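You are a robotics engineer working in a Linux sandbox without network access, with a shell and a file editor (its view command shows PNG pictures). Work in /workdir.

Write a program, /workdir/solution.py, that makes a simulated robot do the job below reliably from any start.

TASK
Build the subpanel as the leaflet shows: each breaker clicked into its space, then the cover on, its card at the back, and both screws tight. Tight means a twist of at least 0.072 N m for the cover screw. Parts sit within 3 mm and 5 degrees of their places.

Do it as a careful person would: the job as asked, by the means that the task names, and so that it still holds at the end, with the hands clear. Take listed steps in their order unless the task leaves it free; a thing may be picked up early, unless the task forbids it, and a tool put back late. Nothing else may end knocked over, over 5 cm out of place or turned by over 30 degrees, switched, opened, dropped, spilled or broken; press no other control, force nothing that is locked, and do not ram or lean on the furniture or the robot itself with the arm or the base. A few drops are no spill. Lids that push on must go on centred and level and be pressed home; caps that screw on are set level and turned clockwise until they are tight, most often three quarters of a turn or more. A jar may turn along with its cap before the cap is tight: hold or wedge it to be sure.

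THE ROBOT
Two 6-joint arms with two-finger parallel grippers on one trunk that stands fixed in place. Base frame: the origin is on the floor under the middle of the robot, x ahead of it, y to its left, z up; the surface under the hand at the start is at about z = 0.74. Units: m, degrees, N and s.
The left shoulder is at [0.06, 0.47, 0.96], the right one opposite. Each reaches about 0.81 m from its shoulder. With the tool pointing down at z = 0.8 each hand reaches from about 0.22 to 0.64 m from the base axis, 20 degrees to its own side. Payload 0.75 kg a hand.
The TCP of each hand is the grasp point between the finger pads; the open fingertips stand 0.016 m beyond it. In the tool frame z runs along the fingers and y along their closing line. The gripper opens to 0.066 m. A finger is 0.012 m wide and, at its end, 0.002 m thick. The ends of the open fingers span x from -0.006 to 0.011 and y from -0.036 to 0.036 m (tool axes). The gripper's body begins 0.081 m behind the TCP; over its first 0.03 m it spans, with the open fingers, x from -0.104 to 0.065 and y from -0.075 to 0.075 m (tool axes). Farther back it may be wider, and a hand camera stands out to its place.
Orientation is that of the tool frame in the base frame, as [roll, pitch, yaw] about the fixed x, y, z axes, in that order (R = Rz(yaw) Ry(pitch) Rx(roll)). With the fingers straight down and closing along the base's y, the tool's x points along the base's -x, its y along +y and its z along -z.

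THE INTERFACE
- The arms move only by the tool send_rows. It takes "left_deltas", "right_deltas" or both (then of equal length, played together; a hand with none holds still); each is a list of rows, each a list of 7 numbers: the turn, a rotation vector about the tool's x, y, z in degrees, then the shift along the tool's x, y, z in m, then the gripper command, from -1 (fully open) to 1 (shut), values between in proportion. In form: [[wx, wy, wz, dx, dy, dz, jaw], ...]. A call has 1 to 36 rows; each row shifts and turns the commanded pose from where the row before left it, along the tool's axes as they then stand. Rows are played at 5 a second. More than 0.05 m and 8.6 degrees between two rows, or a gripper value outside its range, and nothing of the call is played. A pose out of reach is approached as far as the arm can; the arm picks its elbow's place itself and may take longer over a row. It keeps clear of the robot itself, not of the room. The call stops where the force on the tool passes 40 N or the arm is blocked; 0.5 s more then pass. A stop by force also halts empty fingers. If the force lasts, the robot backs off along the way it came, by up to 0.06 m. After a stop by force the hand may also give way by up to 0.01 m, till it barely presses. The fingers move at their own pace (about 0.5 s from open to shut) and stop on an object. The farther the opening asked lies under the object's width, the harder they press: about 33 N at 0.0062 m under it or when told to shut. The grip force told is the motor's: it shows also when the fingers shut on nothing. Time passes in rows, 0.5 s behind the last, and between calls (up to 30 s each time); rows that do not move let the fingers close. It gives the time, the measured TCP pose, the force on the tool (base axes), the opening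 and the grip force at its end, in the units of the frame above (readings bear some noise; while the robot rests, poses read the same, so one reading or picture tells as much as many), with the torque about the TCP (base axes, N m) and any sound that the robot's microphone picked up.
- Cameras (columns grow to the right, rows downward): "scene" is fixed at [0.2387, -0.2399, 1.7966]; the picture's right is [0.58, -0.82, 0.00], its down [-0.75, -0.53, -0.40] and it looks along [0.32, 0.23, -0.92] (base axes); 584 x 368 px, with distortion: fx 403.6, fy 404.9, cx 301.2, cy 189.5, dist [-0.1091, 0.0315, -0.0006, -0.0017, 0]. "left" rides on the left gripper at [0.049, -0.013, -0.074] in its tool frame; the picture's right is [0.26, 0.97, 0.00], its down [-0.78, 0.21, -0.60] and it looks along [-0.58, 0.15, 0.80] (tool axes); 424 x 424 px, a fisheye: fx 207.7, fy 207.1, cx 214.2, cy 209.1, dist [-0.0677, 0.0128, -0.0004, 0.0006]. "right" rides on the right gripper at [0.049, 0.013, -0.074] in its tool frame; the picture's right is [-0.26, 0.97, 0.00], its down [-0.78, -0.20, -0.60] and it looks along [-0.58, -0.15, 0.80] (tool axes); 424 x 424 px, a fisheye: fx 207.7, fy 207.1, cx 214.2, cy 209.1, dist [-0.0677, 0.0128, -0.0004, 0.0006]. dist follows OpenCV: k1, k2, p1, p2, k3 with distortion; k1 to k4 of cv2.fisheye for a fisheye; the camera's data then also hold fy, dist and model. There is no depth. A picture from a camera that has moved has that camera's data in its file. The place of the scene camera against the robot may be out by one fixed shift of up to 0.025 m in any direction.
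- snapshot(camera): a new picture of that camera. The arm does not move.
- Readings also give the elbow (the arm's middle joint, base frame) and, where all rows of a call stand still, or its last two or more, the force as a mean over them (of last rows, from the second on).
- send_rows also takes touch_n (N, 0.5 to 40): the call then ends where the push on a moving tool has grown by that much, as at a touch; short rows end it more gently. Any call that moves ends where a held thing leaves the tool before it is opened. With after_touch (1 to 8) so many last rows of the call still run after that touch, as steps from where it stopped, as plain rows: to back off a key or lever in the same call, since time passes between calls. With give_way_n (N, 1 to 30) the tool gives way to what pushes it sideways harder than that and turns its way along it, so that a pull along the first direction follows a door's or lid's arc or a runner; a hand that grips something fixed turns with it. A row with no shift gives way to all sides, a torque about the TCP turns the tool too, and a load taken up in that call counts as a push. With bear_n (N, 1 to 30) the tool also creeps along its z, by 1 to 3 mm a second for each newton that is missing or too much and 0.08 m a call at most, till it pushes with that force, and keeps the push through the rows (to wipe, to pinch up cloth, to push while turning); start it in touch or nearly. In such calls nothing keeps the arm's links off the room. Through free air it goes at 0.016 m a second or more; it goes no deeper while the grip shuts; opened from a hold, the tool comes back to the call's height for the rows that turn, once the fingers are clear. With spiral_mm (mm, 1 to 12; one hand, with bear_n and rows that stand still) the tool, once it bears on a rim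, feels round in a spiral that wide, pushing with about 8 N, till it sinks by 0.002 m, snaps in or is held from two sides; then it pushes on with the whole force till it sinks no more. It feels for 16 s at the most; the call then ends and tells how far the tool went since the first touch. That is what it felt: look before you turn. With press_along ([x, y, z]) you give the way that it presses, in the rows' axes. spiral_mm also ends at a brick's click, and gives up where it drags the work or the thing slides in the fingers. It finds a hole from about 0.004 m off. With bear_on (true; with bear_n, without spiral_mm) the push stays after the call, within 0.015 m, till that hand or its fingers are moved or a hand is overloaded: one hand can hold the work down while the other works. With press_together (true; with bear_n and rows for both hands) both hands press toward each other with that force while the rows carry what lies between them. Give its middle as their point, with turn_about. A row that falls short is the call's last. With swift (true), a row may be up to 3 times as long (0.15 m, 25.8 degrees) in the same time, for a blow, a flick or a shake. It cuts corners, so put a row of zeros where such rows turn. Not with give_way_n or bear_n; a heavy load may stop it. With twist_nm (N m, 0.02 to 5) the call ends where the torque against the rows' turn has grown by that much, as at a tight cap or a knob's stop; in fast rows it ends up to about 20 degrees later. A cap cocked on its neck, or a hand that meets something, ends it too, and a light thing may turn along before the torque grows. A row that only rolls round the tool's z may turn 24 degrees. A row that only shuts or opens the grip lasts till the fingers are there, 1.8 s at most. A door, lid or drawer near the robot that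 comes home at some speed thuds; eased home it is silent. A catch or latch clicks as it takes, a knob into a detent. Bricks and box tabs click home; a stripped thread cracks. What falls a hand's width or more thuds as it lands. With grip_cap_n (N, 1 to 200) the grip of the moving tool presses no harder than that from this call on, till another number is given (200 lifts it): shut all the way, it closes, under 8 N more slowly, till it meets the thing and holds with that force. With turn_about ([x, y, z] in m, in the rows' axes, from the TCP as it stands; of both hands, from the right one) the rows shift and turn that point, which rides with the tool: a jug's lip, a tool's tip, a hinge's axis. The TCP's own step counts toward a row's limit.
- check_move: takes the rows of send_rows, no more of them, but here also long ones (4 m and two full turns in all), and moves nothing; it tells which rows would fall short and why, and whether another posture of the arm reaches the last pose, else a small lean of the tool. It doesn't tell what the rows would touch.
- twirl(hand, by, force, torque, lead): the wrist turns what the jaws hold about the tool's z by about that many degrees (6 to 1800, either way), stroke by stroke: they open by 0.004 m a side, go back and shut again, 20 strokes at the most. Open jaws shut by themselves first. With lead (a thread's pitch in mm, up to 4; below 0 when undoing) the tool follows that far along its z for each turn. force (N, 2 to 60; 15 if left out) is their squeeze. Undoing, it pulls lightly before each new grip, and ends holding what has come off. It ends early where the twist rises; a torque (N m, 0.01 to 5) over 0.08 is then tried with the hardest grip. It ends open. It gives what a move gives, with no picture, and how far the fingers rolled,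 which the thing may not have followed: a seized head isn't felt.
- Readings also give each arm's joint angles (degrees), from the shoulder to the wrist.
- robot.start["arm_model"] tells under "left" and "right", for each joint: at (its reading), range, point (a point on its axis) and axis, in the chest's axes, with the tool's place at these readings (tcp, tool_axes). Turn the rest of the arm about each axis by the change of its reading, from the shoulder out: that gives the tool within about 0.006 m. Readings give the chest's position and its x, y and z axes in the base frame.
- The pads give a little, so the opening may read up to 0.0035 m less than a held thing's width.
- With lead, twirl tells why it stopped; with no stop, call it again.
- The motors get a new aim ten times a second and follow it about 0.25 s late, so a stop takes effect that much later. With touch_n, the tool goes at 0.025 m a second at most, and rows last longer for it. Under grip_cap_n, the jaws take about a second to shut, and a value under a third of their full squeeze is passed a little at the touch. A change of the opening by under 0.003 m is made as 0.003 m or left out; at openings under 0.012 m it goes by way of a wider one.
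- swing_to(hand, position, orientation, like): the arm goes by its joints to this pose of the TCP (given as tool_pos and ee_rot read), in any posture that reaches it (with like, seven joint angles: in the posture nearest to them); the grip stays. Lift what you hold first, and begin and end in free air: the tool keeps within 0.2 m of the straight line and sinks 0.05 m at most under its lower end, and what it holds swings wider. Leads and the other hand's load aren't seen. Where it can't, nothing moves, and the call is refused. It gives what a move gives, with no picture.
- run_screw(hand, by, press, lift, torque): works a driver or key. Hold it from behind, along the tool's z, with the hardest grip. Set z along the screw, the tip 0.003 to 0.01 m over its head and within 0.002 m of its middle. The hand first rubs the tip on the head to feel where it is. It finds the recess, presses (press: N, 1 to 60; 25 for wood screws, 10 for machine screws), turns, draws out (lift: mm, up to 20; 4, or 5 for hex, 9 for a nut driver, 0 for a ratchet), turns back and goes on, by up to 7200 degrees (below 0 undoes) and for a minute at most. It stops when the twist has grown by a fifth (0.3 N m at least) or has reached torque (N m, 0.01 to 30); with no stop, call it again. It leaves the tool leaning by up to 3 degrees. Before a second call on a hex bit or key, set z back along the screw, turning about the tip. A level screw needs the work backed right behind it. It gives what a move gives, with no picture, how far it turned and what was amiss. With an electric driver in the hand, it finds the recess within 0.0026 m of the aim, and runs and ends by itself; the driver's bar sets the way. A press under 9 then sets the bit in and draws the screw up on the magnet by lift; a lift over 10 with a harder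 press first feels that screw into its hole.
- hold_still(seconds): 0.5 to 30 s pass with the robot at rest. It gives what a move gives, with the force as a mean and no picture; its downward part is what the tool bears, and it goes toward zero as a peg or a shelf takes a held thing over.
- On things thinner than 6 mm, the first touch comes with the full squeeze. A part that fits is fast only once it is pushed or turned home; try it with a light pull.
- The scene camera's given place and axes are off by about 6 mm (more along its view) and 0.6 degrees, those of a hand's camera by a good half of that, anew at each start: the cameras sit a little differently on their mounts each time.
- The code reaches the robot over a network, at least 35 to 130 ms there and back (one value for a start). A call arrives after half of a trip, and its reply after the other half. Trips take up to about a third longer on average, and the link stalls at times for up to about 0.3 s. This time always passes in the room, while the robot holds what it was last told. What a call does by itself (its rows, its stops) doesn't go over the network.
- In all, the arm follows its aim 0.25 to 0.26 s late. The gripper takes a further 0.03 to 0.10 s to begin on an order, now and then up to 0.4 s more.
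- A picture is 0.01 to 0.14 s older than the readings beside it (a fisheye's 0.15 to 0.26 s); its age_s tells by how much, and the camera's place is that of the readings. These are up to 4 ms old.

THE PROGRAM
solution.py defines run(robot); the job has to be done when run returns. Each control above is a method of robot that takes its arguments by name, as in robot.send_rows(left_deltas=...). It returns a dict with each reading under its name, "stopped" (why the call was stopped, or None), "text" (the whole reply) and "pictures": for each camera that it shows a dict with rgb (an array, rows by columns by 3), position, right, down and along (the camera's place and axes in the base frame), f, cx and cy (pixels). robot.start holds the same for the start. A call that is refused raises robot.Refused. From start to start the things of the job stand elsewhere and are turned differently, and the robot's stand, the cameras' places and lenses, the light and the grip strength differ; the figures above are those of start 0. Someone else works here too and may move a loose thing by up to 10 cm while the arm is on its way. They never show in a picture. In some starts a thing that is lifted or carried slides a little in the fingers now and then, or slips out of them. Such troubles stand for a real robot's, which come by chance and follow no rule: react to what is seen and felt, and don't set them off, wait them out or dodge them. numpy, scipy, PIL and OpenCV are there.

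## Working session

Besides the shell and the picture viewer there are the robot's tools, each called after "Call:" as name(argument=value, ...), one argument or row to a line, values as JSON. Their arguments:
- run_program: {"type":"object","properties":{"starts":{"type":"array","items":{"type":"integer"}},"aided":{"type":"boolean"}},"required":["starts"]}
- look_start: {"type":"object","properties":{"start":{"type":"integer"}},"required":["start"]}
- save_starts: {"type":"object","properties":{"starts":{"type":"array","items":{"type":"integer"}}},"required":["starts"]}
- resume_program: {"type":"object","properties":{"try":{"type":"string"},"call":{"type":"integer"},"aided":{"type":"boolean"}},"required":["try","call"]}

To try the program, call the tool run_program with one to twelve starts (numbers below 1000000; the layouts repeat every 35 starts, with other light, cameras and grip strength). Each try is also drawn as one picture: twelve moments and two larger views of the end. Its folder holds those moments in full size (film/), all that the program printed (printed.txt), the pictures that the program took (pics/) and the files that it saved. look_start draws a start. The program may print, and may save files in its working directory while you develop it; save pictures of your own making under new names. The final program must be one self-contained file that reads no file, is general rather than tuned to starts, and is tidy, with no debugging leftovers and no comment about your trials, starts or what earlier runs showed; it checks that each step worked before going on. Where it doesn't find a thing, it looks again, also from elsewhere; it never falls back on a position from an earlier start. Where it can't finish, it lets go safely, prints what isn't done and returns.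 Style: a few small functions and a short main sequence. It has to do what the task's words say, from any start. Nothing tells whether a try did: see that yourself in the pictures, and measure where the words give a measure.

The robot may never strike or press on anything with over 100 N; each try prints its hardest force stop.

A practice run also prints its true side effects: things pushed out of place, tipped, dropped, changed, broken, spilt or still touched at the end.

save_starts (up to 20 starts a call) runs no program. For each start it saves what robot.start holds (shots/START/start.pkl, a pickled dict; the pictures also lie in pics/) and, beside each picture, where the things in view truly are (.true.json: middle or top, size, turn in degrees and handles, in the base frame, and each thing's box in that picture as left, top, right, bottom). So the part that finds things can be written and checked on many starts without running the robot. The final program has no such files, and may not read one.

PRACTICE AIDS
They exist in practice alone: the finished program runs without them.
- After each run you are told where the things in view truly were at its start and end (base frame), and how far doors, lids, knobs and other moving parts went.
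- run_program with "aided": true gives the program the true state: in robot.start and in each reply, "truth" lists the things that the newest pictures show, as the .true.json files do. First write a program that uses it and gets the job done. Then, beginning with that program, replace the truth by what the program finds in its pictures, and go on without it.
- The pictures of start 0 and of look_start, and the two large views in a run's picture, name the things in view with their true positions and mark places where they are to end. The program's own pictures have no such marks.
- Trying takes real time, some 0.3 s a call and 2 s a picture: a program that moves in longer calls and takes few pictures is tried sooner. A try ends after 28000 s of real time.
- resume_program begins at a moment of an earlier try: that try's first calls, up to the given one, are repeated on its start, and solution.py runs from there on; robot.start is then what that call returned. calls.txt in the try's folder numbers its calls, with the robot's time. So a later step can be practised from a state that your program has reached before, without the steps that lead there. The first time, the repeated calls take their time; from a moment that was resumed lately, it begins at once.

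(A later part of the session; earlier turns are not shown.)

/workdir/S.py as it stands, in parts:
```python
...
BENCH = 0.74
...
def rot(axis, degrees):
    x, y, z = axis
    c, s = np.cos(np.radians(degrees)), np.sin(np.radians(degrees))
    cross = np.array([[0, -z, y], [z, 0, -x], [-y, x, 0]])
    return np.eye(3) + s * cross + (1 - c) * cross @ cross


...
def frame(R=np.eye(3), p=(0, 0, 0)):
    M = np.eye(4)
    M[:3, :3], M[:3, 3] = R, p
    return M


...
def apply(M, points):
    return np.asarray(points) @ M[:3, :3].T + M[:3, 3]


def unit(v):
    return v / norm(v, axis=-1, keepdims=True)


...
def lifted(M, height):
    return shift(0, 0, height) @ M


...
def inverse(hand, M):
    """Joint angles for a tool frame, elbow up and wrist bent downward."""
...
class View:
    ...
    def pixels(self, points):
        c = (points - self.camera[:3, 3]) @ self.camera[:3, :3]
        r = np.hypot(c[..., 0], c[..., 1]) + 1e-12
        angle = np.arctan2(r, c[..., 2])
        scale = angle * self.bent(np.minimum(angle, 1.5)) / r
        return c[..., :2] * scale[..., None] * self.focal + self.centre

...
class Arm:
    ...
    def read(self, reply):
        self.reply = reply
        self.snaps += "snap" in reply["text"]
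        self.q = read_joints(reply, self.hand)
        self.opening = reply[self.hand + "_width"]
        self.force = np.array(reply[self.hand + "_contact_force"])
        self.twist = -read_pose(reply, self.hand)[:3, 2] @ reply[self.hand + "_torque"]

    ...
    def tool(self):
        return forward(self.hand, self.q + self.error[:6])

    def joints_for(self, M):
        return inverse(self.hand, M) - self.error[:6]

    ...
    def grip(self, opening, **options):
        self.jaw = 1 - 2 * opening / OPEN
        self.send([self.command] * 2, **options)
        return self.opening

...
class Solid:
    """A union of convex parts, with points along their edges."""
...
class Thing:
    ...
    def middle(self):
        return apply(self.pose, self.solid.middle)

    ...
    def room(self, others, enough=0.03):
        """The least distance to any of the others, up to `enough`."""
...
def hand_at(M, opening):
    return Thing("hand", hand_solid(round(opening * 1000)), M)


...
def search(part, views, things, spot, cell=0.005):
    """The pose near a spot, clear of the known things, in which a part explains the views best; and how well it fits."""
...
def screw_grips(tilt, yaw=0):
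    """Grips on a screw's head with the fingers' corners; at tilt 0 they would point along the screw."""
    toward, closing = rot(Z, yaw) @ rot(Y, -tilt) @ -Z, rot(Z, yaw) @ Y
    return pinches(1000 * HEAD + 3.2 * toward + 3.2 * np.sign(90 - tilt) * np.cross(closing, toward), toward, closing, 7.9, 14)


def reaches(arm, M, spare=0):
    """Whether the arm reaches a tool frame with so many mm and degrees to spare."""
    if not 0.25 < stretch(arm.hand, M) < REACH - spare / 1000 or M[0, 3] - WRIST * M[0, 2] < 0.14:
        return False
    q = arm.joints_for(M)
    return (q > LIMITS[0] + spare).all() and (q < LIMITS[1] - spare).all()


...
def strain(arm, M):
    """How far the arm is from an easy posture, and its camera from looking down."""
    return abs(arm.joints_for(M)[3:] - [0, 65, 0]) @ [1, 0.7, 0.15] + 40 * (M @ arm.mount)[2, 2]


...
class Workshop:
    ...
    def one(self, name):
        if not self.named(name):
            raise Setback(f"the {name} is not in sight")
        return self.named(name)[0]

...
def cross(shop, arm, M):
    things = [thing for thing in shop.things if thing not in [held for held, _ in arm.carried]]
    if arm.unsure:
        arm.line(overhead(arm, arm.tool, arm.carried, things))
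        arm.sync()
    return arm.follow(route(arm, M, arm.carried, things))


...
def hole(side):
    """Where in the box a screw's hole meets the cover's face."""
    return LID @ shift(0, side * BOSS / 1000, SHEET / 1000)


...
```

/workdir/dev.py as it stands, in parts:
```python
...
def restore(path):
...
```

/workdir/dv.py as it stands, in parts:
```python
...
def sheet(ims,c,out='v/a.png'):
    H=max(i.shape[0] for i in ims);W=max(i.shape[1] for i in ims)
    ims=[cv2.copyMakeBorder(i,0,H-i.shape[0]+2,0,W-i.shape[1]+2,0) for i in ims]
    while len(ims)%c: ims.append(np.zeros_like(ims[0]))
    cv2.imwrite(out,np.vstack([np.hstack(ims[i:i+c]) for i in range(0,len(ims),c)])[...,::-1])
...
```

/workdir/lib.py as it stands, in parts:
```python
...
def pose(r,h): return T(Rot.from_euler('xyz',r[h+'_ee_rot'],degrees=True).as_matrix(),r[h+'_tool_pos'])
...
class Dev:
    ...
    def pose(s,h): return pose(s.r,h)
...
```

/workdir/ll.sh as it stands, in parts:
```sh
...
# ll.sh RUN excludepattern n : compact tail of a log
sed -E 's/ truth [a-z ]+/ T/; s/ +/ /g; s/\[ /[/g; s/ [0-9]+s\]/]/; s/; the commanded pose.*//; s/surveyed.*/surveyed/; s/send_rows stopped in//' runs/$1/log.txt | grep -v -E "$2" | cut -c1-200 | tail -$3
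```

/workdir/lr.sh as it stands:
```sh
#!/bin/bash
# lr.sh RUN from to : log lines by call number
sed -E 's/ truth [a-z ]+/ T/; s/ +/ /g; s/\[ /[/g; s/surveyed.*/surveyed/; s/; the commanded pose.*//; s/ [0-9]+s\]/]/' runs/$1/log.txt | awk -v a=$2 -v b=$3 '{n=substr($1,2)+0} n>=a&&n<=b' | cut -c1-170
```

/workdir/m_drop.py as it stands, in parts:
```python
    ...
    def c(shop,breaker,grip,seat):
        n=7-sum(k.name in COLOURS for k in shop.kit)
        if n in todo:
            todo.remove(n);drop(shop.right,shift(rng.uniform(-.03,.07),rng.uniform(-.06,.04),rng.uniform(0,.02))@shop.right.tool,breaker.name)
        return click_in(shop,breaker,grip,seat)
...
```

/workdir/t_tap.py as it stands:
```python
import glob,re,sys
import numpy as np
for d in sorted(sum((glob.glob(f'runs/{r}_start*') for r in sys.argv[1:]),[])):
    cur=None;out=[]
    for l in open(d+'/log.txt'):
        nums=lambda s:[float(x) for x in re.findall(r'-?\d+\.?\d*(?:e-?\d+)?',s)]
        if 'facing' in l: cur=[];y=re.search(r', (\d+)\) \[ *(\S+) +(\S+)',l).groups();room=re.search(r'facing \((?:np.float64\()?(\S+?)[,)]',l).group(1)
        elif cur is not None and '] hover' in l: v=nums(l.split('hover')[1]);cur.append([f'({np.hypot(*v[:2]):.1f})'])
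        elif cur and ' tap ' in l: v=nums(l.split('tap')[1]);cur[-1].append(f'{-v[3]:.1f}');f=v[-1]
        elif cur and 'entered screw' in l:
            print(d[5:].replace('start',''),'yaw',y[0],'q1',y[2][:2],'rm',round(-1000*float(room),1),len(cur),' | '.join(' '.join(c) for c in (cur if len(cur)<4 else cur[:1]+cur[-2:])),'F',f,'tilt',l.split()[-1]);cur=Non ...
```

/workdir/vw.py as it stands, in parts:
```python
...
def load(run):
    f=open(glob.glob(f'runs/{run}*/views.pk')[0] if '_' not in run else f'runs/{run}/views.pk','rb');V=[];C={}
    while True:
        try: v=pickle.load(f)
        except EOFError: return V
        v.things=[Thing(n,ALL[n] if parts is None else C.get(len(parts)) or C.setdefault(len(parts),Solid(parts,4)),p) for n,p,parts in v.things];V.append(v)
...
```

View /workdir/v/a.png

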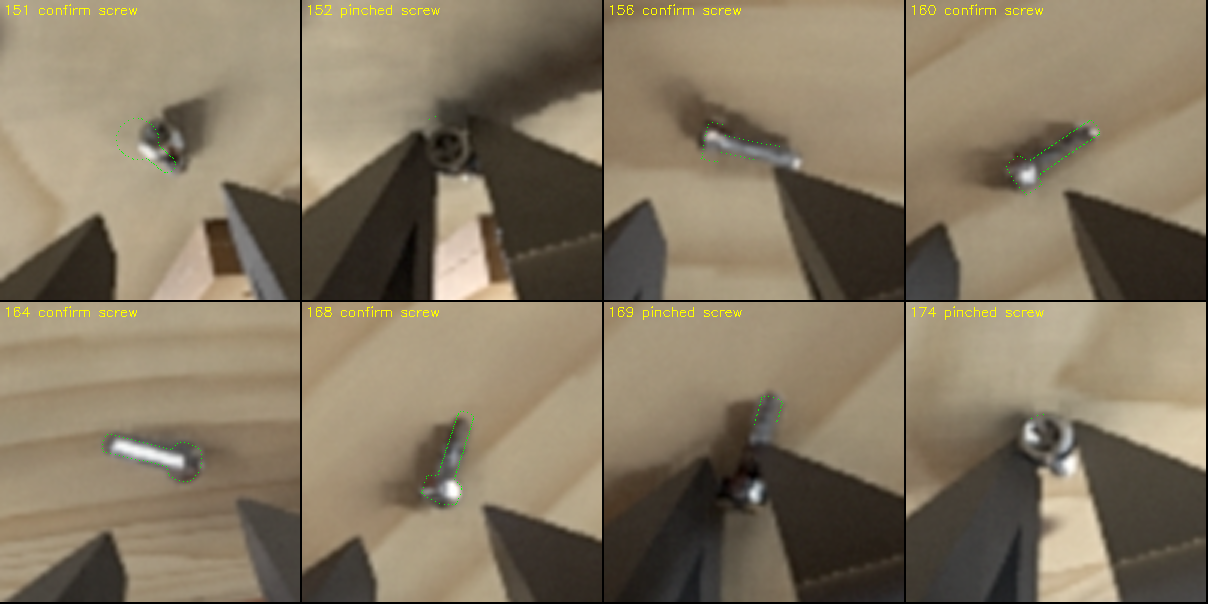

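```bash
cd /workdir; export OMP_NUM_THREADS=1; python3 t_tap.py 035 046 | cut -c1-190; ./lr.sh 046_start54 596 618; ./lr.sh 046_start55 785 805
```

```text
035_10 yaw 205 q1 42 rm 2.0 1 (0.2) 2.8 5.4 6.7 7.9 F 1.7 tilt 0
035_10 yaw 150 q1 58 rm 1.1 1 (0.2) 2.2 5.4 5.3 7.5 F 0.3 tilt 0
035_12 yaw 200 q1 42 rm 2.0 2 (0.7) 0.5 0.5 | (0.3) 2.9 3.3 6.1 7.1 F 1.5 tilt 0
035_14 yaw 205 q1 42 rm 2.0 2 (0.3) 1.1 1.3 | (0.2) 2.7 3.6 5.8 7.0 F 1.7 tilt 0
035_14 yaw 125 q1 47 rm 0.8 1 (0.4) 3.2 3.2 5.6 6.1 F 5.0 tilt 0
035_19 yaw 205 q1 41 rm 2.0 4 (3.0) 1.6 3.8 3.9 4.1 | (0.4) 2.5 4.3 4.5 4.9 | (0.4) 2.2 4.8 4.4 6.3 F 9.9 tilt 82
035_21 yaw 200 q1 46 rm 1.1 1 (0.9) 1.7 3.7 5.3 7.3 F 2.4 tilt 0
035_5 yaw 200 q1 42 rm 2.0 1 (0.2) 2.0 4.4 5.8 7.7 F 2.3 tilt 0
035_9 yaw 210 q1 42 rm 2.0 1 (0.6) 3.2 4.8 6.3 7.1 F 2.0 tilt 0
035_9 yaw 150 q1 58 rm 2.0 1 (0.9) 1.1 3.4 6.7 7.7 F 0.3 tilt 0
046_35 yaw 200 q1 41 rm 2.0 1 (0.6) 1.8 3.7 5.0 8.0 F 2.8 tilt 0
046_35 yaw 130 q1 45 rm 0.4 1 (0.5) 2.3 4.9 5.6 7.5 F 1.3 tilt 0
046_41 yaw 200 q1 43 rm 2.0 1 (0.4) 4.2 4.5 7.6 8.8 F 0.3 tilt 0
046_41 yaw 145 q1 55 rm 2.0 9 (0.4) 3.2 3.2 3.1 | (1.4) 1.1 3.0 3.6 3.6 | (1.0) 1.6 2.0 4.4 5.9 F 3.3 tilt 78
046_42 yaw 200 q1 42 rm 2.0 2 (0.5) 2.9 3.7 4.0 4.1 | (1.0) 1.0 4.3 6.8 7.0 F 2.6 tilt 0
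046_42 yaw 135 q1 49 rm 1.1 1 (0.7) 1.4 6.2 7.2 8.1 F -2.4 tilt 0
046_46 yaw 165 q1 34 rm 1.5 2 (1.2) 0.2 0.5 | (0.5) 2.2 3.0 3.9 7.6 F 1.0 tilt 0
046_46 yaw 135 q1 49 rm 1.5 1 (0.4) 1.7 3.7 5.8 9.4 F 4.4 tilt 0
046_47 yaw 200 q1 42 rm 2.0 1 (0.9) 2.6 3.8 6.4 8.8 F 3.0 tilt 0
046_47 yaw 150 q1 59 rm 1.0 1 (0.1) 1.8 6.5 6.6 7.9 F 1.8 tilt 0
046_53 yaw 225 q1 44 rm 2.0 4 (0.1) 0.6 0.6 | (0.3) 1.0 1.2 | (0.4) 1.8 4.7 6.9 9.4 F 2.1 tilt 0
046_54 yaw 265 q1 42 rm 2.0 1 (0.1) 3.6 3.3 7.1 10.2 F 1.6 tilt 0
046_54 yaw 135 q1 46 rm 1.0 1 (0.8) -0.0 4.2 4.3 6.0 F 5.9 tilt 78
046_55 yaw 195 q1 47 rm 1.4 1 (1.6) 2.8 4.6 7.9 8.3 F -2.4 tilt 0
046_55 yaw 135 q1 52 rm 2.0 2 (2.5) 5.3 5.2 5.2 5.4 | (0.4) 5.2 5.3 5.5 6.0 F 9.7 tilt 78
046_64 yaw 240 q1 47 rm 2.0 1 (0.6) 2.8 3.2 7.7 8.3 F 2.9 tilt 0
046_64 yaw 125 q1 47 rm 0.0 2 (1.0) 1.5 1.5 | (0.6) 1.9 4.1 6.7 7.4 F 1.9 tilt 0
[597] taken screw 0.0077 [-2. -0.7 -1.9 -0.3 0.4 -0.1]
[598] pinched screw 0.8509 [1.1 -0.4 0. -0. 0. 0.7] v113 T[-2.6 3.7 -0.5] tilt 82
[599] facing (np.float64(-0.0009818309675465459), np.float64(19.505211829824376), 135) [46.9484 46.691 70.2731 45.7549 66.9056 77.1589]
[601] confirm box 0.8092 [-0.1 -1.4 -0.2 -0.1 -0.2 -0.1] v114 T[1. 2. -11.] tilt 0
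[603] confirm box 0.8574 [0. 0.1 0. -0. -0. -0.1] v115 T[1. 2. -11.] tilt 0
[608] hover [-0.7112 0.3112 0.6445 -0.1257 -0.3923 -0.194 ] [1.2 1.2 2. ]
[610] tap 0.002 [1.5618 1.1008 0.0057 0.9145 -0.577 0.7232] [-6.3 -6.7 0.8]
[611] tap 0.004 [-0.2355 0.5301 -4.2421 0.3028 -0.4665 0.3187] [0.5 0.6 1.7]
[613] tap 0.006 [1.2323 1.9077 -4.3024 0.8844 -0.3982 0.3432] [-0.8 -0.4 0.8]
[615] tap 0.008 [0.6717 1.8118 -6.0105 0.9075 -0.2792 0.1001] [0.8 0. 5.9]
[618] entered screw v116 T[6.7 -5.6 3. ] tilt 78
[618] CHECKPOINT in1
[786] hover [1.6762 -1.854 2.0111 -0.6117 -0.4807 -0.6135] [-0.6 0. -2.8]
[787] tap 0.002 [1.6067 0.1611 -5.2582 -0.837 0.5271 -0.7721] [-6. -7.4 3.3]
[788] tap 0.004 [1.6905 0.2751 -5.2097 -0.8154 0.2321 -0.984 ] [6.9 9.2 -0.2]
[789] tap 0.006 [1.6954 0.3853 -5.2218 -0.4579 -0.0795 -0.6999] [5.6 6.6 -0.4]
[791] tap 0.008 [1.6031 1.1122 -5.4222 0.1395 0.3387 -0.7483] [-0.6 -1.3 9.7]
[793] confirm box 0.5788 [0. -0.2 -0. -0. 0. -0.1] v137 T[3.6 -0.5 -11. ] tilt 0
[797] hover [-0.1626 -0.3579 -1.6595 -0.1184 0.164 -0.3764] [1.7 3.9 -2.9]
[798] tap 0.002 [1.8616 -0.6963 -5.2309 -0.7588 -0.0789 -0.3948] [-7.2 -7.2 4. ]
[799] tap 0.004 [2.06 -0.2924 -5.2621 -0.9711 -0.0367 -0.9595] [7.6 7.7 -0.4]
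[800] tap 0.006 [1.9522 -0.0548 -5.4773 -0.4373 0.3018 -1.0089] [-0.7 -3. 6.9]
[802] tap 0.008 [0.8452 0.7713 -5.9835 0.1635 0.5872 -0.6247] [0.4 0.9 9.7]
[805] entered screw v138 T[-3.8 -1.6 3. ] tilt 78
[805] CHECKPOINT in1
```

```bash
cd /workdir; export OMP_NUM_THREADS=1; cat > t_f.py <<'E'
from vw import *
import re
np.set_printoptions(precision=1,suppress=True,linewidth=200)
for d in sorted(glob.glob('runs/046_start*')):
    r=d[5:];L=open(d+'/log.txt').read().split('\n');V=None;on=False;out=[]
    for l in L:
        if 'facing' in l: on=True;out=[]
        elif on and 'confirm box' in l:
            V=V or load(r);v=V[int(re.search(r' v(\d+)',l).group(1))]
            sc=[t for t in v.things if t.name=='screw'];sc=min(sc,key=lambda t:norm(t.middle-v.tool[:3,3]));b=v.things[0]
            ts=[t for t in v.truth if t['name']=='cover screw' and norm(t['centre']-sc.middle)<.02];tb=[t for t in v.truth if t['name']=='subpanel box']
            if ts and tb:
                Rb=rot(Z,tb[0]['yaw']+90);true=Rb.T@(np.array(ts[0]['centre'])-[*tb[0]['centre'][:2],BENCH]);est=apply(inv(b.pose),sc.middle)
                on_=unit(b.pose[:3,:3].T@v.tool[:3,2]*[1,1,0]);e=(true-est)*1000
                out.append(f"[{e@on_:.1f} {e@np.cross(Z,on_):.1f} {e[2]:.1f} t{ts[0]['tilt']}]")
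            else: out.append('-')
        elif on and ('entered' in l or 'SETBACK' in l): print(r[4:],*out,l[-7:]);on=False
E
python3 t_f.py; python3 - <<'E'
import pickle
from vw import *
V=load('046_start55');print([t for t in V[137].truth if 'screw' in t['name'] or 'box' in t['name']])
E
```

```text
start35 [0.6 -0.1 -1.2 t3] [-0.2 0.1 -1.4 t2]  tilt 0
start35 [-1.8 0.4 4.9 t1] [-1.8 -0.2 5.0 t2]  tilt 0
start41 [-1.2 -0.6 1.2 t2] [-1.3 -1.0 1.0 t1]  tilt 0
start41 [0.2 2.0 2.4 t2] [0.9 1.9 2.8 t1] [0.5 1.6 2.6 t2] [0.2 2.0 3.3 t3] [-0.0 2.4 2.8 t1] [1.0 2.6 3.4 t1] [0.5 2.3 3.1 t2] [0.1 2.8 3.1 t3] [0.2 2.2 2.8 t3] [-1.6 2.1 4.1 t12] tilt 78
start42 [1.8 -2.1 3.8 t2] [1.4 -2.2 3.6 t3] [1.8 -1.5 3.3 t3]  tilt 0
start42 [1.4 -0.4 -1.9 t1] [1.4 0.4 -2.0 t1]  tilt 0
start46 [0.2 -0.9 0.3 t3] [-0.2 -1.6 -0.0 t2] [-0.1 -1.0 0.4 t1]  tilt 0
start46 [1.4 0.5 -3.0 t2] [1.4 0.1 -2.9 t2]  tilt 0
start47 [-0.6 -0.2 0.9 t3] [-0.9 0.1 1.1 t4]  tilt 0
start47 [-1.1 -0.1 -2.4 t4] [-1.6 -0.0 -2.4 t4]  tilt 0
start53 [1.3 -0.4 -1.8 t1] [2.0 -0.7 -2.2 t1] [1.8 -1.5 -1.6 t2] [2.3 -1.5 -1.3 t1] [0.7 -1.1 -1.5 t5]  tilt 0
start54 [0.8 0.1 1.4 t1] [0.4 0.4 1.5 t1]  tilt 0
start54 [0.7 3.5 5.9 t1] [0.3 2.8 6.0 t1] tilt 78
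start54 [1.1 1.3 -3.3 t0] [0.8 1.3 -3.3 t0] fingers
start55 [-1.9 -1.0 2.7 t1] [-2.6 -1.2 2.2 t1]  tilt 0
start55 [0.5 1.0 2.5 t3] [0.5 1.0 3.5 t2] [0.2 0.6 3.6 t2] tilt 78
start64 [-1.9 -2.1 -0.1 t3] [-1.9 -2.3 0.1 t3]  tilt 0
start64 [0.7 -2.0 -0.7 t2] [0.8 -2.3 -0.9 t2] [0.1 -1.6 -0.4 t1]  tilt 0
[{'name': 'cover screw', 'centre': [0.307, 0.048, 0.829], 'size': [0.009, 0.009, 0.022], 'yaw': -24.0, 'tilt': 2, 'foot_top_z': [0.818, 0.84]}, {'name': 'subpanel box', 'centre': [0.32, -0.074, 0.777], 'size': [0.27, 0.16, 0.074], 'yaw': -83.0, 'tilt': 0, 'foot_top_z': [0.74, 0.814]}]
```

```bash
cd /workdir; export OMP_NUM_THREADS=1; cat > t_f.py <<'E'
from vw import *
import re
ims=[]
for d in sorted(glob.glob('runs/046_start*')):
    r=d[5:];L=open(d+'/log.txt').read().split('\n');V=None;on=False;out=[]
    for l in L:
        if 'facing' in l: on=1
        elif on and 'confirm box' in l:
            on+=1
            if on!=3: continue
            V=V or load(r);v=V[int(re.search(r' v(\d+)',l).group(1))]
            sc=[t for t in v.things if t.name=='screw'];sc=min(sc,key=lambda t:norm(t.middle-v.tool[:3,3]));b=v.things[0]
            h=26;s=5;u=np.round(v.pixels(apply(sc.pose,HEAD-.006*Z))).astype(int)
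            im=cv2.resize((255*(v.rgb[u[1]-h:u[1]+h,u[0]-h:u[0]+h]/255.)**.7).astype(np.uint8),None,fx=s,fy=s,interpolation=cv2.INTER_CUBIC)
            def dots(P,c):
                for p in v.pixels(P): cv2.circle(im,tuple(np.round((p-u+h+.5)*s-.5).astype(int).tolist()),1,c,-1)
            a=np.radians(np.arange(0,360,20));ring=np.c_[np.cos(a),np.sin(a),0*a]
            dots(apply(sc.pose,ring*.0043+.022*Z),(0,255,0));dots(apply(sc.pose,ring[::2]*.002),(255,255,0))
            side=np.sign(apply(inv(b.pose),sc.middle)[1]);dots(apply(b.pose@hole(side),np.array([(x,y,0) for x in(-.003,0,.003) for y in(-.003,0,.003)])),(255,0,0))
            cv2.putText(im,r[9:]+' '+str(side),(3,14),0,.45,(255,255,0));ims.append(im)
        elif on and ('entered' in l or 'SETBACK' in l): on=False
sheet(ims,6)
E
rm v/a.png; python3 t_f.py
```

```text
(no output)
```

View /workdir/v/a.png

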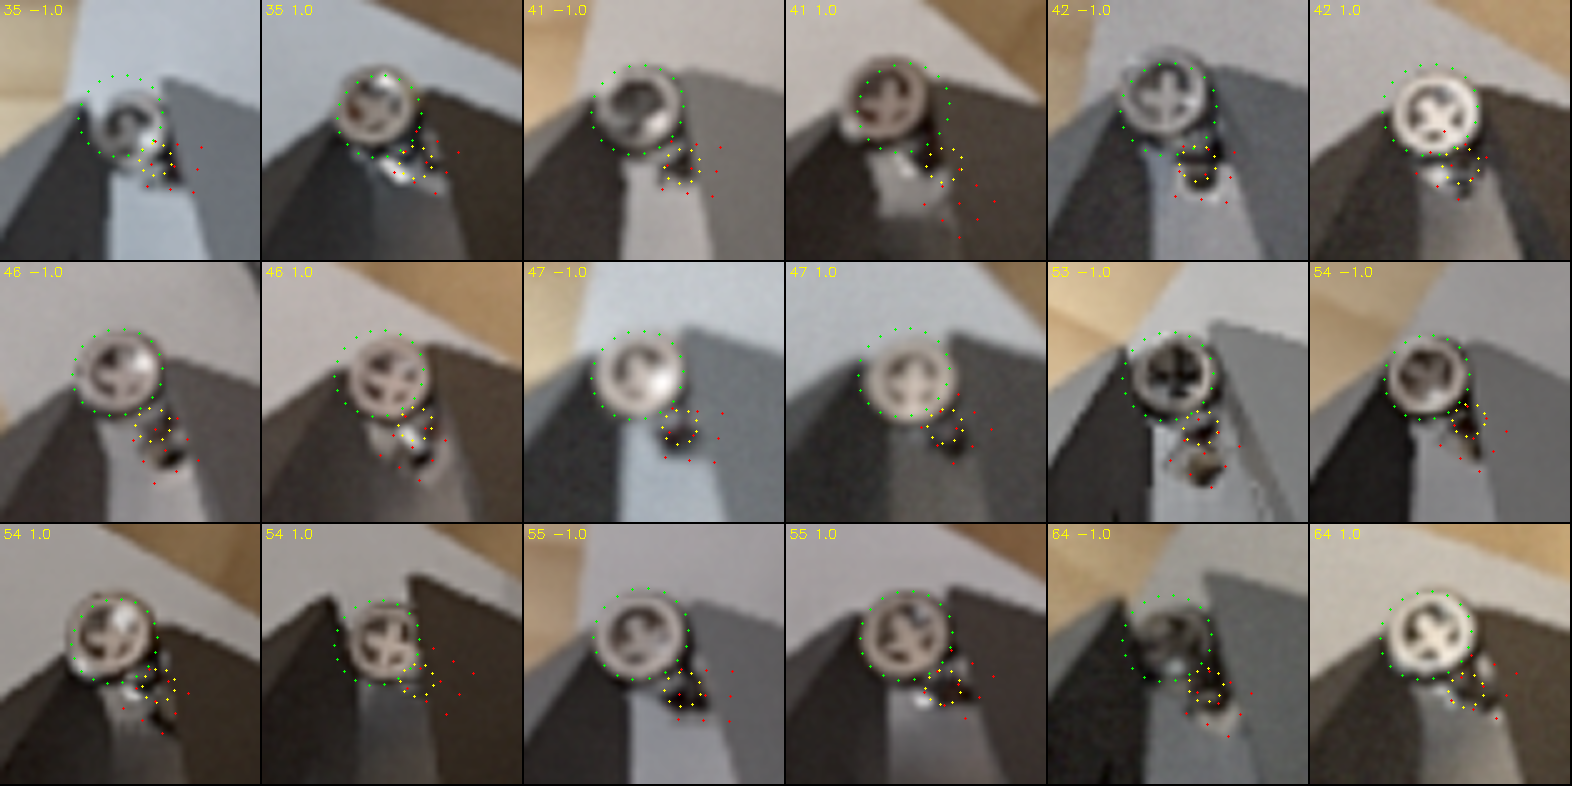

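```bash
cd /workdir; export OMP_NUM_THREADS=1; cat > t_f.py <<'E'
from vw import *
import re
np.set_printoptions(precision=1,suppress=True,linewidth=200)
nums=lambda s:[float(x) for x in re.findall(r'-?\d+\.?\d*(?:e-?\d+)?',s)]
for d in sorted(glob.glob('runs/046_start*')):
    r=d[5:];L=open(d+'/log.txt').read().split('\n');V=None;on=False
    for l in L:
        if 'confirm screw' in l: c=l
        elif 'taken screw' in l: tk=l
        elif 'pinched screw' in l: p=l
        elif 'facing' in l: on=True
        elif on and 'confirm box' in l:
            on=False;V=V or load(r);vv=lambda l:V[int(re.search(r' v(\d+)',l).group(1))];v=vv(l)
            sc=min([t for t in v.things if t.name=='screw'],key=lambda t:norm(t.middle-v.tool[:3,3]));b=v.things[0]
            ts=[t for t in v.truth if t['name']=='cover screw' and norm(t['centre']-sc.middle)<.02]
            zerr=(ts[0]['centre'][2]-sc.middle[2])*1000
            vc=vv(c);s0=vc.things[0];ax=s0.pose[:3,2];sh=np.array(nums(c.split('screw')[1])[1:7]);ps=np.array(nums(p.split('screw')[1])[1:7]);g=np.array(nums(tk.split('screw')[1])[1:7])
            look=unit(s0.middle-vc.camera[:3,3])
            print(r[9:],f'zerr {zerr:5.1f} | confirm along {sh[:3]@ax:5.1f} across {sh[:3]@np.cross(Z,ax):5.1f} yaw {sh[5]:5.1f} m {nums(c.split("screw")[1])[0]:.2f} | pinched along {ps[:3]@ax:5.1f} | tool miss along {g[:3]@ax:5.1f} z {g[2]:5.1f} | elev {np.degrees(np.arcsin(-look[2])):.0f} up {ax[2]:.1f}',inverse('right',vc.tool).round(0))
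E
python3 t_f.py
```

```text
35 zerr  -2.1 | confirm along   2.2 across   1.3 yaw   8.3 m 0.36 | pinched along   0.0 | tool miss along  -0.7 z  -0.1 | elev 30 up 0.1 [ 29.  57.  58. -41.  72. 109.]
35 zerr   4.9 | confirm along  -3.7 across   0.5 yaw  -0.8 m 0.49 | pinched along   0.0 | tool miss along   0.5 z  -0.5 | elev 28 up 0.1 [ -10.   46.   82.   28.   81. -144.]
41 zerr   0.5 | confirm along  -0.7 across  -0.4 yaw   2.7 m 0.47 | pinched along   0.0 | tool miss along  -0.6 z   0.6 | elev 31 up 0.1 [  -3.   40.   95.   50.   56. -122.]
41 zerr   2.4 | confirm along   0.9 across   0.9 yaw  -2.6 m 0.42 | pinched along  -3.0 | tool miss along   1.7 z  -0.7 | elev 32 up 0.1 [ 26.  22. 134. -95.  31. 144.]
42 zerr   3.6 | confirm along  -1.0 across  -1.0 yaw   3.0 m 0.43 | pinched along   0.0 | tool miss along  -0.6 z   1.1 | elev 31 up 0.1 [ 26.  62.  49. -36.  86. 119.]
42 zerr  -1.9 | confirm along   2.1 across  -1.1 yaw   1.7 m 0.43 | pinched along   0.2 | tool miss along   0.0 z  -0.9 | elev 31 up 0.1 [   4.   56.   61.   10.  100. -165.]
46 zerr  -0.6 | confirm along  -0.5 across  -0.1 yaw  -1.6 m 0.51 | pinched along  -0.1 | tool miss along   1.0 z  -1.4 | elev 31 up 0.1 [  -8.   20.  138.  111.   26. -147.]
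46 zerr  -3.0 | confirm along   0.8 across   0.6 yaw  -4.3 m 0.53 | pinched along   0.0 | tool miss along  -0.9 z  -0.2 | elev 30 up 0.1 [ -15.   25.  127.   73.   38. -134.]
47 zerr   0.1 | confirm along   0.3 across  -1.8 yaw   5.1 m 0.57 | pinched along   0.0 | tool miss along   0.4 z   1.4 | elev 31 up 0.1 [   6.   60.   52.   34.   86. -123.]
47 zerr  -2.4 | confirm along   2.1 across  -0.4 yaw   0.5 m 0.57 | pinched along   0.0 | tool miss along   0.2 z   0.6 | elev 32 up 0.1 [ -11.   43.   87.   31.   78. -143.]
53 zerr  -1.7 | confirm along   0.8 across   0.1 yaw  -1.7 m 0.59 | pinched along   0.0 | tool miss along  -1.5 z   1.4 | elev 32 up 0.1 [ -17.   35.  104.   70.   25. -102.]
54 zerr   1.6 | confirm along  -0.0 across  -0.0 yaw  -1.5 m 0.38 | pinched along   0.0 | tool miss along  -1.1 z  -1.1 | elev 68 up 1.0 [ 16.  53.  66. -46.  70. -68.]
54 zerr   5.9 | confirm along  -2.3 across   1.0 yaw  -0.0 m 0.35 | pinched along  -1.1 | tool miss along   1.1 z  -1.9 | elev 28 up 0.1 [ 26.  22. 134. -93.  31. 141.]
54 zerr  -3.3 | confirm along   3.1 across   1.1 yaw  -1.4 m 0.38 | pinched along   0.0 | tool miss along  -1.8 z   2.7 | elev 29 up 0.1 [ 58.  53.  68.  45.  39. -77.]
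55 zerr   2.7 | confirm along  -1.6 across  -0.3 yaw   4.2 m 0.51 | pinched along   0.0 | tool miss along   1.4 z  -0.0 | elev 31 up 0.1 [ -20.   45.   83.   24.   84. -150.]
55 zerr   2.5 | confirm along  -1.3 across   1.2 yaw  -1.9 m 0.36 | pinched along   0.0 | tool miss along  -1.7 z   0.4 | elev 30 up 0.1 [ 26.  22. 135. -93.  29. 139.]
64 zerr  -0.3 | confirm along   0.0 across  -0.0 yaw  -3.3 m 0.49 | pinched along   0.0 | tool miss along  -2.8 z  -2.8 | elev 68 up 1.0 [ 26.  55.  62. -50.  54. -87.]
64 zerr  -0.7 | confirm along  -1.0 across   0.8 yaw  -4.8 m 0.41 | pinched along   0.0 | tool miss along   1.0 z  -0.6 | elev 31 up 0.1 [ 16.  56.  61. -13.  99. 161.]
```

```bash
cd /workdir; export OMP_NUM_THREADS=1; cat > t_f.py <<'E'
import dev,S,sys
from dev import *
shop=dev.restore('046_start53/cp_in-1');arm=shop.right;arm.error[:]=0
box=shop.one('box');grip=screw_grips(43)[1]
print(hand_at(grip.frame,.008).lowest)
for y,yaw in ((-.085,0),(-.075,7),(-.173,0),(-.185,-8)):
  box.pose=frame(rot(Z,yaw),(.32,y,BENCH))
  for side in (-1,1):
    o=[]
    for a in range(0,360,15):
        M=box.pose@hole(side)@frame(rot(Z,a))@grip.frame
        if reaches(arm,lifted(M,.02),5) and reaches(arm,lifted(M,-.01),5):
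            nb=Thing('b',Solid([p for p in box.solid.parts if p[0] not in('steel',)][20:],4),box.pose)
            o.append(f"{a}:{1000*hand_at(lifted(M,-.010),.014).room([box,shop.one('stand')],.01):.1f}/q{arm.joints_for(M)[1]:.0f}/s{strain(arm,M):.0f}")
    print(y,side,*o)
E
python3 t_f.py
```

```text
0.011585283242243668
-0.085 -1 0:-23.2/q12/s60 15:-24.5/q8/s86 75:1.6/q8/s87 90:1.6/q12/s61 105:1.6/q17/s40 120:1.6/q22/s22 135:1.6/q27/s13 150:1.6/q31/s11 165:1.6/q36/s10 180:1.6/q40/s7 195:1.6/q43/s3 210:0.9/q45/s-3 225:0.2/q45/s-11 240:-1.0/q45/s-3 255:-3.2/q43/s3 270:-4.0/q40/s7 285:-7.2/q36/s10 300:-6.2/q32/s11 315:-4.6/q27/s13 330:-22.5/q22/s21 345:-24.5/q17/s39
-0.085 1 0:-23.2/q45/s24 15:-24.5/q39/s41 30:-22.5/q34/s58 45:-4.6/q31/s73 90:-4.0/q33/s64 105:-4.8/q37/s47 120:-1.0/q43/s30 135:0.2/q50/s22 150:0.9/q60/s30 345:-24.5/q53/s25
-0.075 -1 0:-21.4/q12/s71 15:-18.3/q9/s101 60:1.6/q9/s103 75:1.6/q12/s73 90:1.6/q17/s50 105:1.6/q21/s30 120:1.6/q26/s15 135:1.6/q31/s14 150:1.6/q36/s12 165:1.6/q41/s11 180:1.6/q44/s8 195:1.6/q47/s3 210:0.9/q49/s-4 225:0.2/q49/s-5 240:-1.0/q47/s3 255:-3.2/q44/s7 270:-4.0/q41/s11 285:-7.2/q36/s12 300:-6.2/q32/s14 315:-2.3/q27/s15 330:-17.6/q22/s29 345:-21.4/q17/s48
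-0.075 1 0:-30.4/q43/s30 15:-28.6/q37/s47 30:-23.2/q33/s63 75:-5.8/q31/s73 90:-4.0/q34/s58 105:-4.8/q39/s41 120:-1.0/q45/s24 135:0.2/q53/s25 330:-28.1/q61/s30 345:-30.4/q51/s23
-0.173 -1 90:1.6/q10/s44 105:1.6/q14/s26 120:1.6/q19/s11 135:1.6/q23/s8 150:1.6/q27/s5 165:1.6/q31/s2 180:1.6/q33/s-3 195:1.6/q35/s-8 210:0.9/q36/s-15 225:0.2/q36/s-12 240:-1.0/q34/s-6 255:-3.2/q32/s-1 270:-4.0/q29/s3 285:-7.2/q25/s6 300:-6.2/q21/s9 315:-4.6/q17/s18 330:-22.5/q12/s34
-0.173 1 0:-23.2/q31/s36 15:-24.5/q27/s56 30:-22.5/q23/s78 90:-4.0/q24/s72 105:-4.8/q28/s51 120:-1.0/q33/s32 135:0.2/q39/s19 150:0.9/q45/s22 165:1.6/q53/s25 180:1.6/q62/s29 300:1.6/q59/s28 315:-4.6/q51/s24 330:-22.5/q44/s21 345:-24.5/q37/s19
-0.185 -1 105:1.6/q10/s34 120:1.6/q14/s18 135:1.6/q19/s8 150:1.6/q23/s5 165:1.6/q26/s2 180:1.6/q29/s-2 195:1.6/q31/s-7 210:0.9/q33/s-14 225:0.2/q33/s-18 240:-1.0/q32/s-11 255:-3.2/q31/s-5 270:-4.0/q28/s-1 285:-7.2/q25/s3 300:-6.2/q21/s6 315:-6.1/q17/s9 330:-23.2/q12/s24
-0.185 1 0:-20.6/q33/s30 15:-20.5/q28/s48 30:-16.2/q24/s69 45:-3.5/q21/s95 90:-4.0/q22/s81 105:-4.8/q26/s58 120:-1.0/q31/s39 135:0.2/q36/s21 150:0.9/q42/s21 165:1.6/q50/s23 180:1.6/q58/s27 315:1.6/q53/s25 330:1.0/q46/s22 345:-15.5/q39/s20
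```

```bash
cd /workdir; export OMP_NUM_THREADS=1; cat > t_f.py <<'E'
from vw import *
ims=[]
for r,ns in (('046_start54',(116,132,134)),('046_start55',(138,154,156)),('046_start41',(191,207,209)),('046_start47',(123,124,135))):
    V=load(r)
    for n in ns:
        v=V[n];b=[t for t in v.things if t.name=='box'][0];p=apply(b.pose@hole(1 if r[-2:]!='47' else -1),(0,0,.003));h=65;s=2
        u=np.clip(np.round(v.pixels(p)).astype(int),h,423-h)
        im=cv2.resize((255*(v.rgb[u[1]-h:u[1]+h,u[0]-h:u[0]+h]/255.)**.8).astype(np.uint8),None,fx=s,fy=s,interpolation=cv2.INTER_CUBIC)
        cv2.putText(im,r[9:]+' '+v.tag,(3,14),0,.45,(255,255,0));ims.append(im)
sheet(ims,6)
E
rm v/a.png; python3 t_f.py
```

```text
(no output)
```

View /workdir/v/a.png

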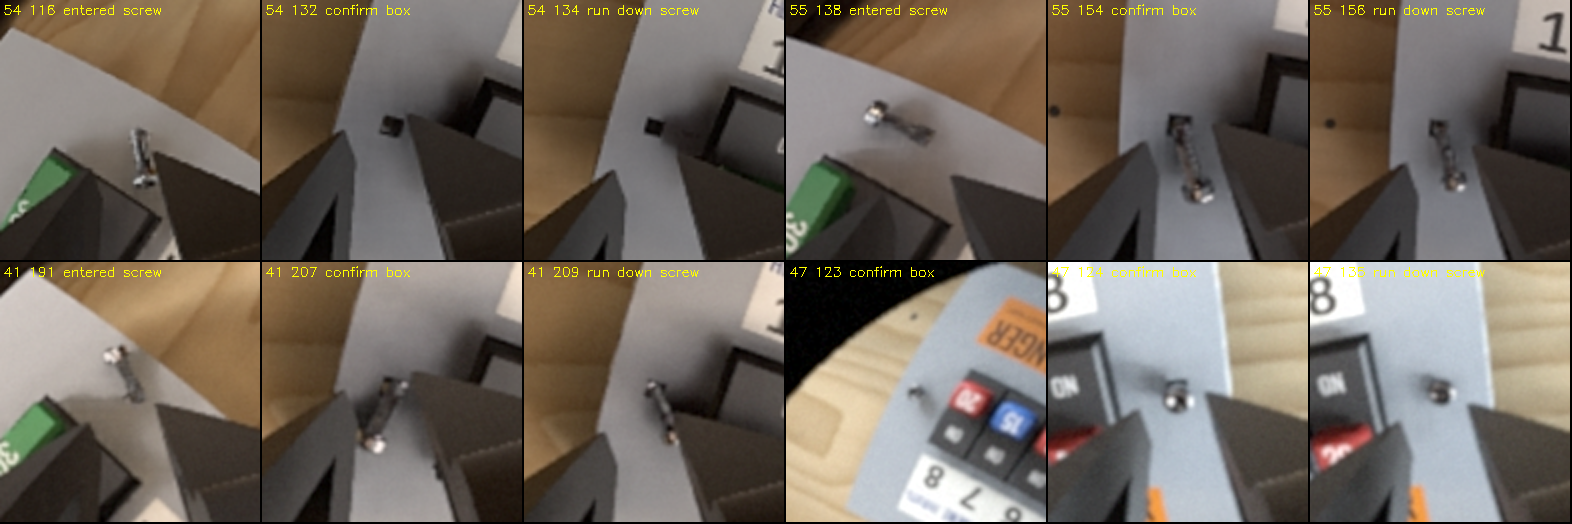

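```bash
cd /workdir; for s in 36 39 43; do echo == $s; grep -E "SETBACK|FORCED|CHECKPOINT|shoved|blocked|hunt|!!|Error|search" runs/046_start$s/log.txt | grep -v snap | sed -E 's/ +/ /g; s/truth [a-z ]+/T/; s/ [0-9]+s\]/]/' | awk '{k=$1 $2} k!=p{print} {p=k}' | cut -c1-135 | head -34; done
```

```text
== 36
[225] SETBACK the green breaker does not click in
[363] CHECKPOINT 0
[374] FORCED DROP red [ 0.3296 -0.0253 0.9278] 0.0
[374] SETBACK forced drop
[467] search [94308. 94328. 94466. 93864. 93385. 87151.]
[467] hunt red 0.4819 v50 T[-0.3 3. -0.7] tilt 52
[491] shoved red [-0. -0.09] [-1.8081 -3.898 -2.2914 -0.5721 0.4678 -0.3212] [ 3.4 3.7 -1.2]
[582] search [93512. 92142. 91171. 90608. 90113. 88975.]
[582] hunt red 0.4661 v60 T[-0.6 3.2 1.1] tilt 52
[606] shoved red [-0. -0.09] [-1.3689 -1.0448 -2.9354 -0.6909 0.6518 -0.2441] [ 3.7 4.5 -2. ]
[697] search [92443. 91999. 91770. 91242. 89340. 89347.]
[697] hunt red 0.4824 v70 T[-0.5 4.1 0.8] tilt 52
[721] shoved red [-0. -0.09] [-1.8269 -2.2654 -3.196 -0.3407 0.4542 -0.3397] [ 2.6 4.7 -2.1]
[812] search [91847. 91154. 89819. 89340. 88219. 87496.]
[812] hunt red 0.4904 v80 T[-0.7 4.1 1. ] tilt 52
[836] shoved red [-0. -0.09] [-0.9192 -2.7436 -3.2271 -0.7358 0.7943 -0.1133] [ 3.6 4.9 -2.4]
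[927] search [94428. 91717. 90831. 90303. 90000. 90118.]
[927] hunt red 0.4797 v90 T[-0.5 3.9 0.7] tilt 52
[950] shoved red [-0. -0.09] [-1.7443 -3.5093 -3.7376 -0.5997 0.8288 -0.0936] [ 3.8 5.3 -2. ]
[1041] search [93484. 93103. 94000. 89766. 88459. 87206.]
[1041] hunt red 0.4804 v100 T[-0.6 3.1 0.9] tilt 52
[1064] shoved red [-0. -0.09] [-2.174 -3.0534 -3.8731 -0.9153 0.4662 -0.24 ] [ 3.2 5.3 -2.5]
[1155] search [95093. 94889. 94526. 94266. 92457. 91869.]
[1155] hunt red 0.4678 v110 T[-0.6 3.2 0.8] tilt 52
[1173] SETBACK a fallen part cannot be taken
[1264] search [93291. 93238. 91591. 90905. 89734. 88410.]
[1264] hunt red 0.4829 v120 T[-0.8 3.1 0.8] tilt 52
[1287] shoved red [-0. -0.09] [-1.0496 -2.4992 -5.0341 -0.8259 0.6368 -0.0603] [ 4. 4.6 -1.8]
[1378] search [94751. 94024. 94090. 92776. 92898. 89640.]
[1378] hunt red 0.4684 v130 T[-0.8 3.2 0.8] tilt 52
[1421] shoved red [-0. -0.09] [-4.0021 -2.2058 -5.1124 -0.887 0.8922 -0.291 ] [ 4. 5.1 -2.5]
[1512] search [92697. 92265. 92869. 90843. 89879. 89739.]
[1512] hunt red 0.4572 v143 T[-1.2 3.4 1. ] tilt 52
[1535] shoved red [-0. -0.09] [-1.223 -1.5498 -5.3917 -0.6102 0.6239 0.2392] [ 3.2 5.1 -2.8]
== 39
[195] !! send_rows stopped in row 6 (right hand): the held thing left the tool; the commanded pose is now the measured one
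[195] SETBACK the right arm was stopped on its way
[327] CHECKPOINT 0
[331] SETBACK the red is not where it was
[459] FORCED DROP red [ 0.3068 -0.0525 0.9371] 0.0
[459] SETBACK forced drop
[552] search [58646. 46634. 46025. 45318. 44941. 43840.]
[552] hunt red 0.4823 v48 T[-3.6 -0.4 -1. ] tilt 0
[614] CHECKPOINT 1
[645] CHECKPOINT 2
[671] !! send_rows heard: thud
[673] FORCED DROP yellow [ 0.299 -0.1369 0.9393] 0.0
[673] SETBACK forced drop
[770] search [64822. 63468. 63618. 62474. 62224. 61926.]
[770] hunt yellow 0.355 v77 T[65.6 19.1 21.6] tilt 0
[795] shoved yellow [ 0.0233 -0.0869] [-4.5013 3.4189 -5.3437 0.8868 -0.0035 -0.446 ] [-6. 10.5 2.6]
[892] search [40950. 40560. 40401. 40314. 40295. 40288.]
[892] hunt yellow 0.2873 v88 T[-69.4 72. 33.5] tilt 1
[928] SETBACK a fallen part cannot be taken
[1020] search [61590. 61709. 60712. 60430. 60334. 59834.]
[1020] hunt yellow 0.2013 v102 T[45.6 53.3 3.6] tilt 1
[1033] search [54926. 54787. 54018. 52789. 52840. 51362.]
[1033] hunt yellow 0.1434 v106 T[ 13.2 2.9 -15.5] tilt 1
[1124] search [59198. 58163. 56545. 56153. 55909. 55463.]
[1124] hunt yellow 0.2222 v110 T[44.3 45.1 14.4] tilt 1
[1137] search [59096. 58958. 55099. 54914. 54234. 54106.]
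[1137] hunt yellow 0.1507 v114 T[ 19.4 18.6 -19.4] tilt 1
[1228] search [61986. 57832. 56575. 56492. 56282. 55881.]
[1228] hunt yellow 0.2148 v118 T[46. 46.5 11. ] tilt 1
[1241] search [62714. 61486. 54813. 54575. 53025. 51431.]
[1241] hunt yellow 0.4278 v122 T[-4.1 -0.3 -1.4] tilt 1
[1301] CHECKPOINT 3
[1314] FORCED DROP red [ 0.3517 -0.1095 0.935 ] 0.0
[1314] SETBACK forced drop
== 43
[256] CHECKPOINT 0
[283] CHECKPOINT 1
[309] FORCED DROP blue [ 0.3707 -0.0862 0.9215] 0.0
[309] SETBACK forced drop
[402] search [75017. 74704. 74855. 74574. 74178. 70421.]
[402] hunt blue 0.4446 v50 T[-0.3 5.2 -1.5] tilt 89
[427] shoved blue [-0.025 -0.0433] [-1.785 -3.5158 -2.4356 -0.537 0.3541 0.0958] [ 3.3 4.2 -2.8]
[523] search [85777. 82985. 80352. 78832. 78725. 77163.]
[523] hunt blue 0.1972 v60 T[ 6.5 17.8 -27. ] tilt 89
[540] search [90033. 90001. 89483. 89364. 85955. 85691.]
[540] hunt blue 0.2788 v65 T[ 1.7 7. -13.4] tilt 89
[566] shoved blue [0.0433 0.025 ] [-3.4645 -5.4537 -5.1849 -0.6962 0.7981 -0.0077] [-3.4 -4.8 0.8]
[662] search [90964. 88474. 85813. 85982. 85610. 85377.]
[662] hunt blue 0.4854 v76 T[-0.6 4.5 -0.7] tilt 89
[686] shoved blue [ 0.0354 -0.0354] [-3.5405 -4.3172 -4.2277 -0.6899 0.6376 -0.2992] [1.7 1.2 1.5]
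[782] search [90874. 90161. 85573. 84705. 84533. 84496.]
[782] hunt blue 0.457 v87 T[-0.4 4.8 -0.8] tilt 89
[807] shoved blue [-0.025 -0.0433] [-0.5909 -5.9812 -4.0748 -0.5844 0.2779 -0.1486] [ 2.9 4.4 -2.3]
[903] search [89127. 87011. 86753. 87159. 86692. 85044.]
[903] hunt blue 0.2271 v98 T[ 2.9 6.9 -15.8] tilt 89
[920] search [89568. 89562. 87196. 85984. 84783. 84856.]
[920] hunt blue 0.2719 v103 T[ 2.2 6.8 -13.7] tilt 89
[947] shoved blue [0.0483 0.0129] [-3.4739 -6.4434 -4.2391 -0.9416 0.7652 -0.4275] [-3.1 -3.1 0.5]
[1043] search [88582. 88110. 87056. 85701. 84350. 83602.]
[1043] hunt blue 0.2942 v114 T[ 1.6 7. -11.5] tilt 89
[1068] shoved blue [0.0483 0.0129] [-3.3824 -5.9522 -5.7195 -1.2454 0.8436 0.1323] [-4.2 -2.9 1.4]
[1164] search [92004. 90430. 90348. 89811. 89357. 89226.]
[1164] hunt blue 0.1985 v125 T[ 7.7 5.4 -23.7] tilt 89
[1181] search [90882. 90756. 90244. 89818. 88429. 86817.]
[1181] hunt blue 0.2942 v130 T[ 1.7 6.9 -12.1] tilt 89
[1200] SETBACK a fallen part cannot be taken
[1296] search [87863. 87550. 87438. 85760. 84801. 84313.]
[1296] hunt blue 0.2928 v141 T[ 1.2 6.9 -8.2] tilt 89
[1321] shoved blue [0.0433 0.025 ] [-1.6001 -5.5619 -4.0363 -0.9704 0.5424 -0.0616] [-4.1 -4. 0.6]
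```

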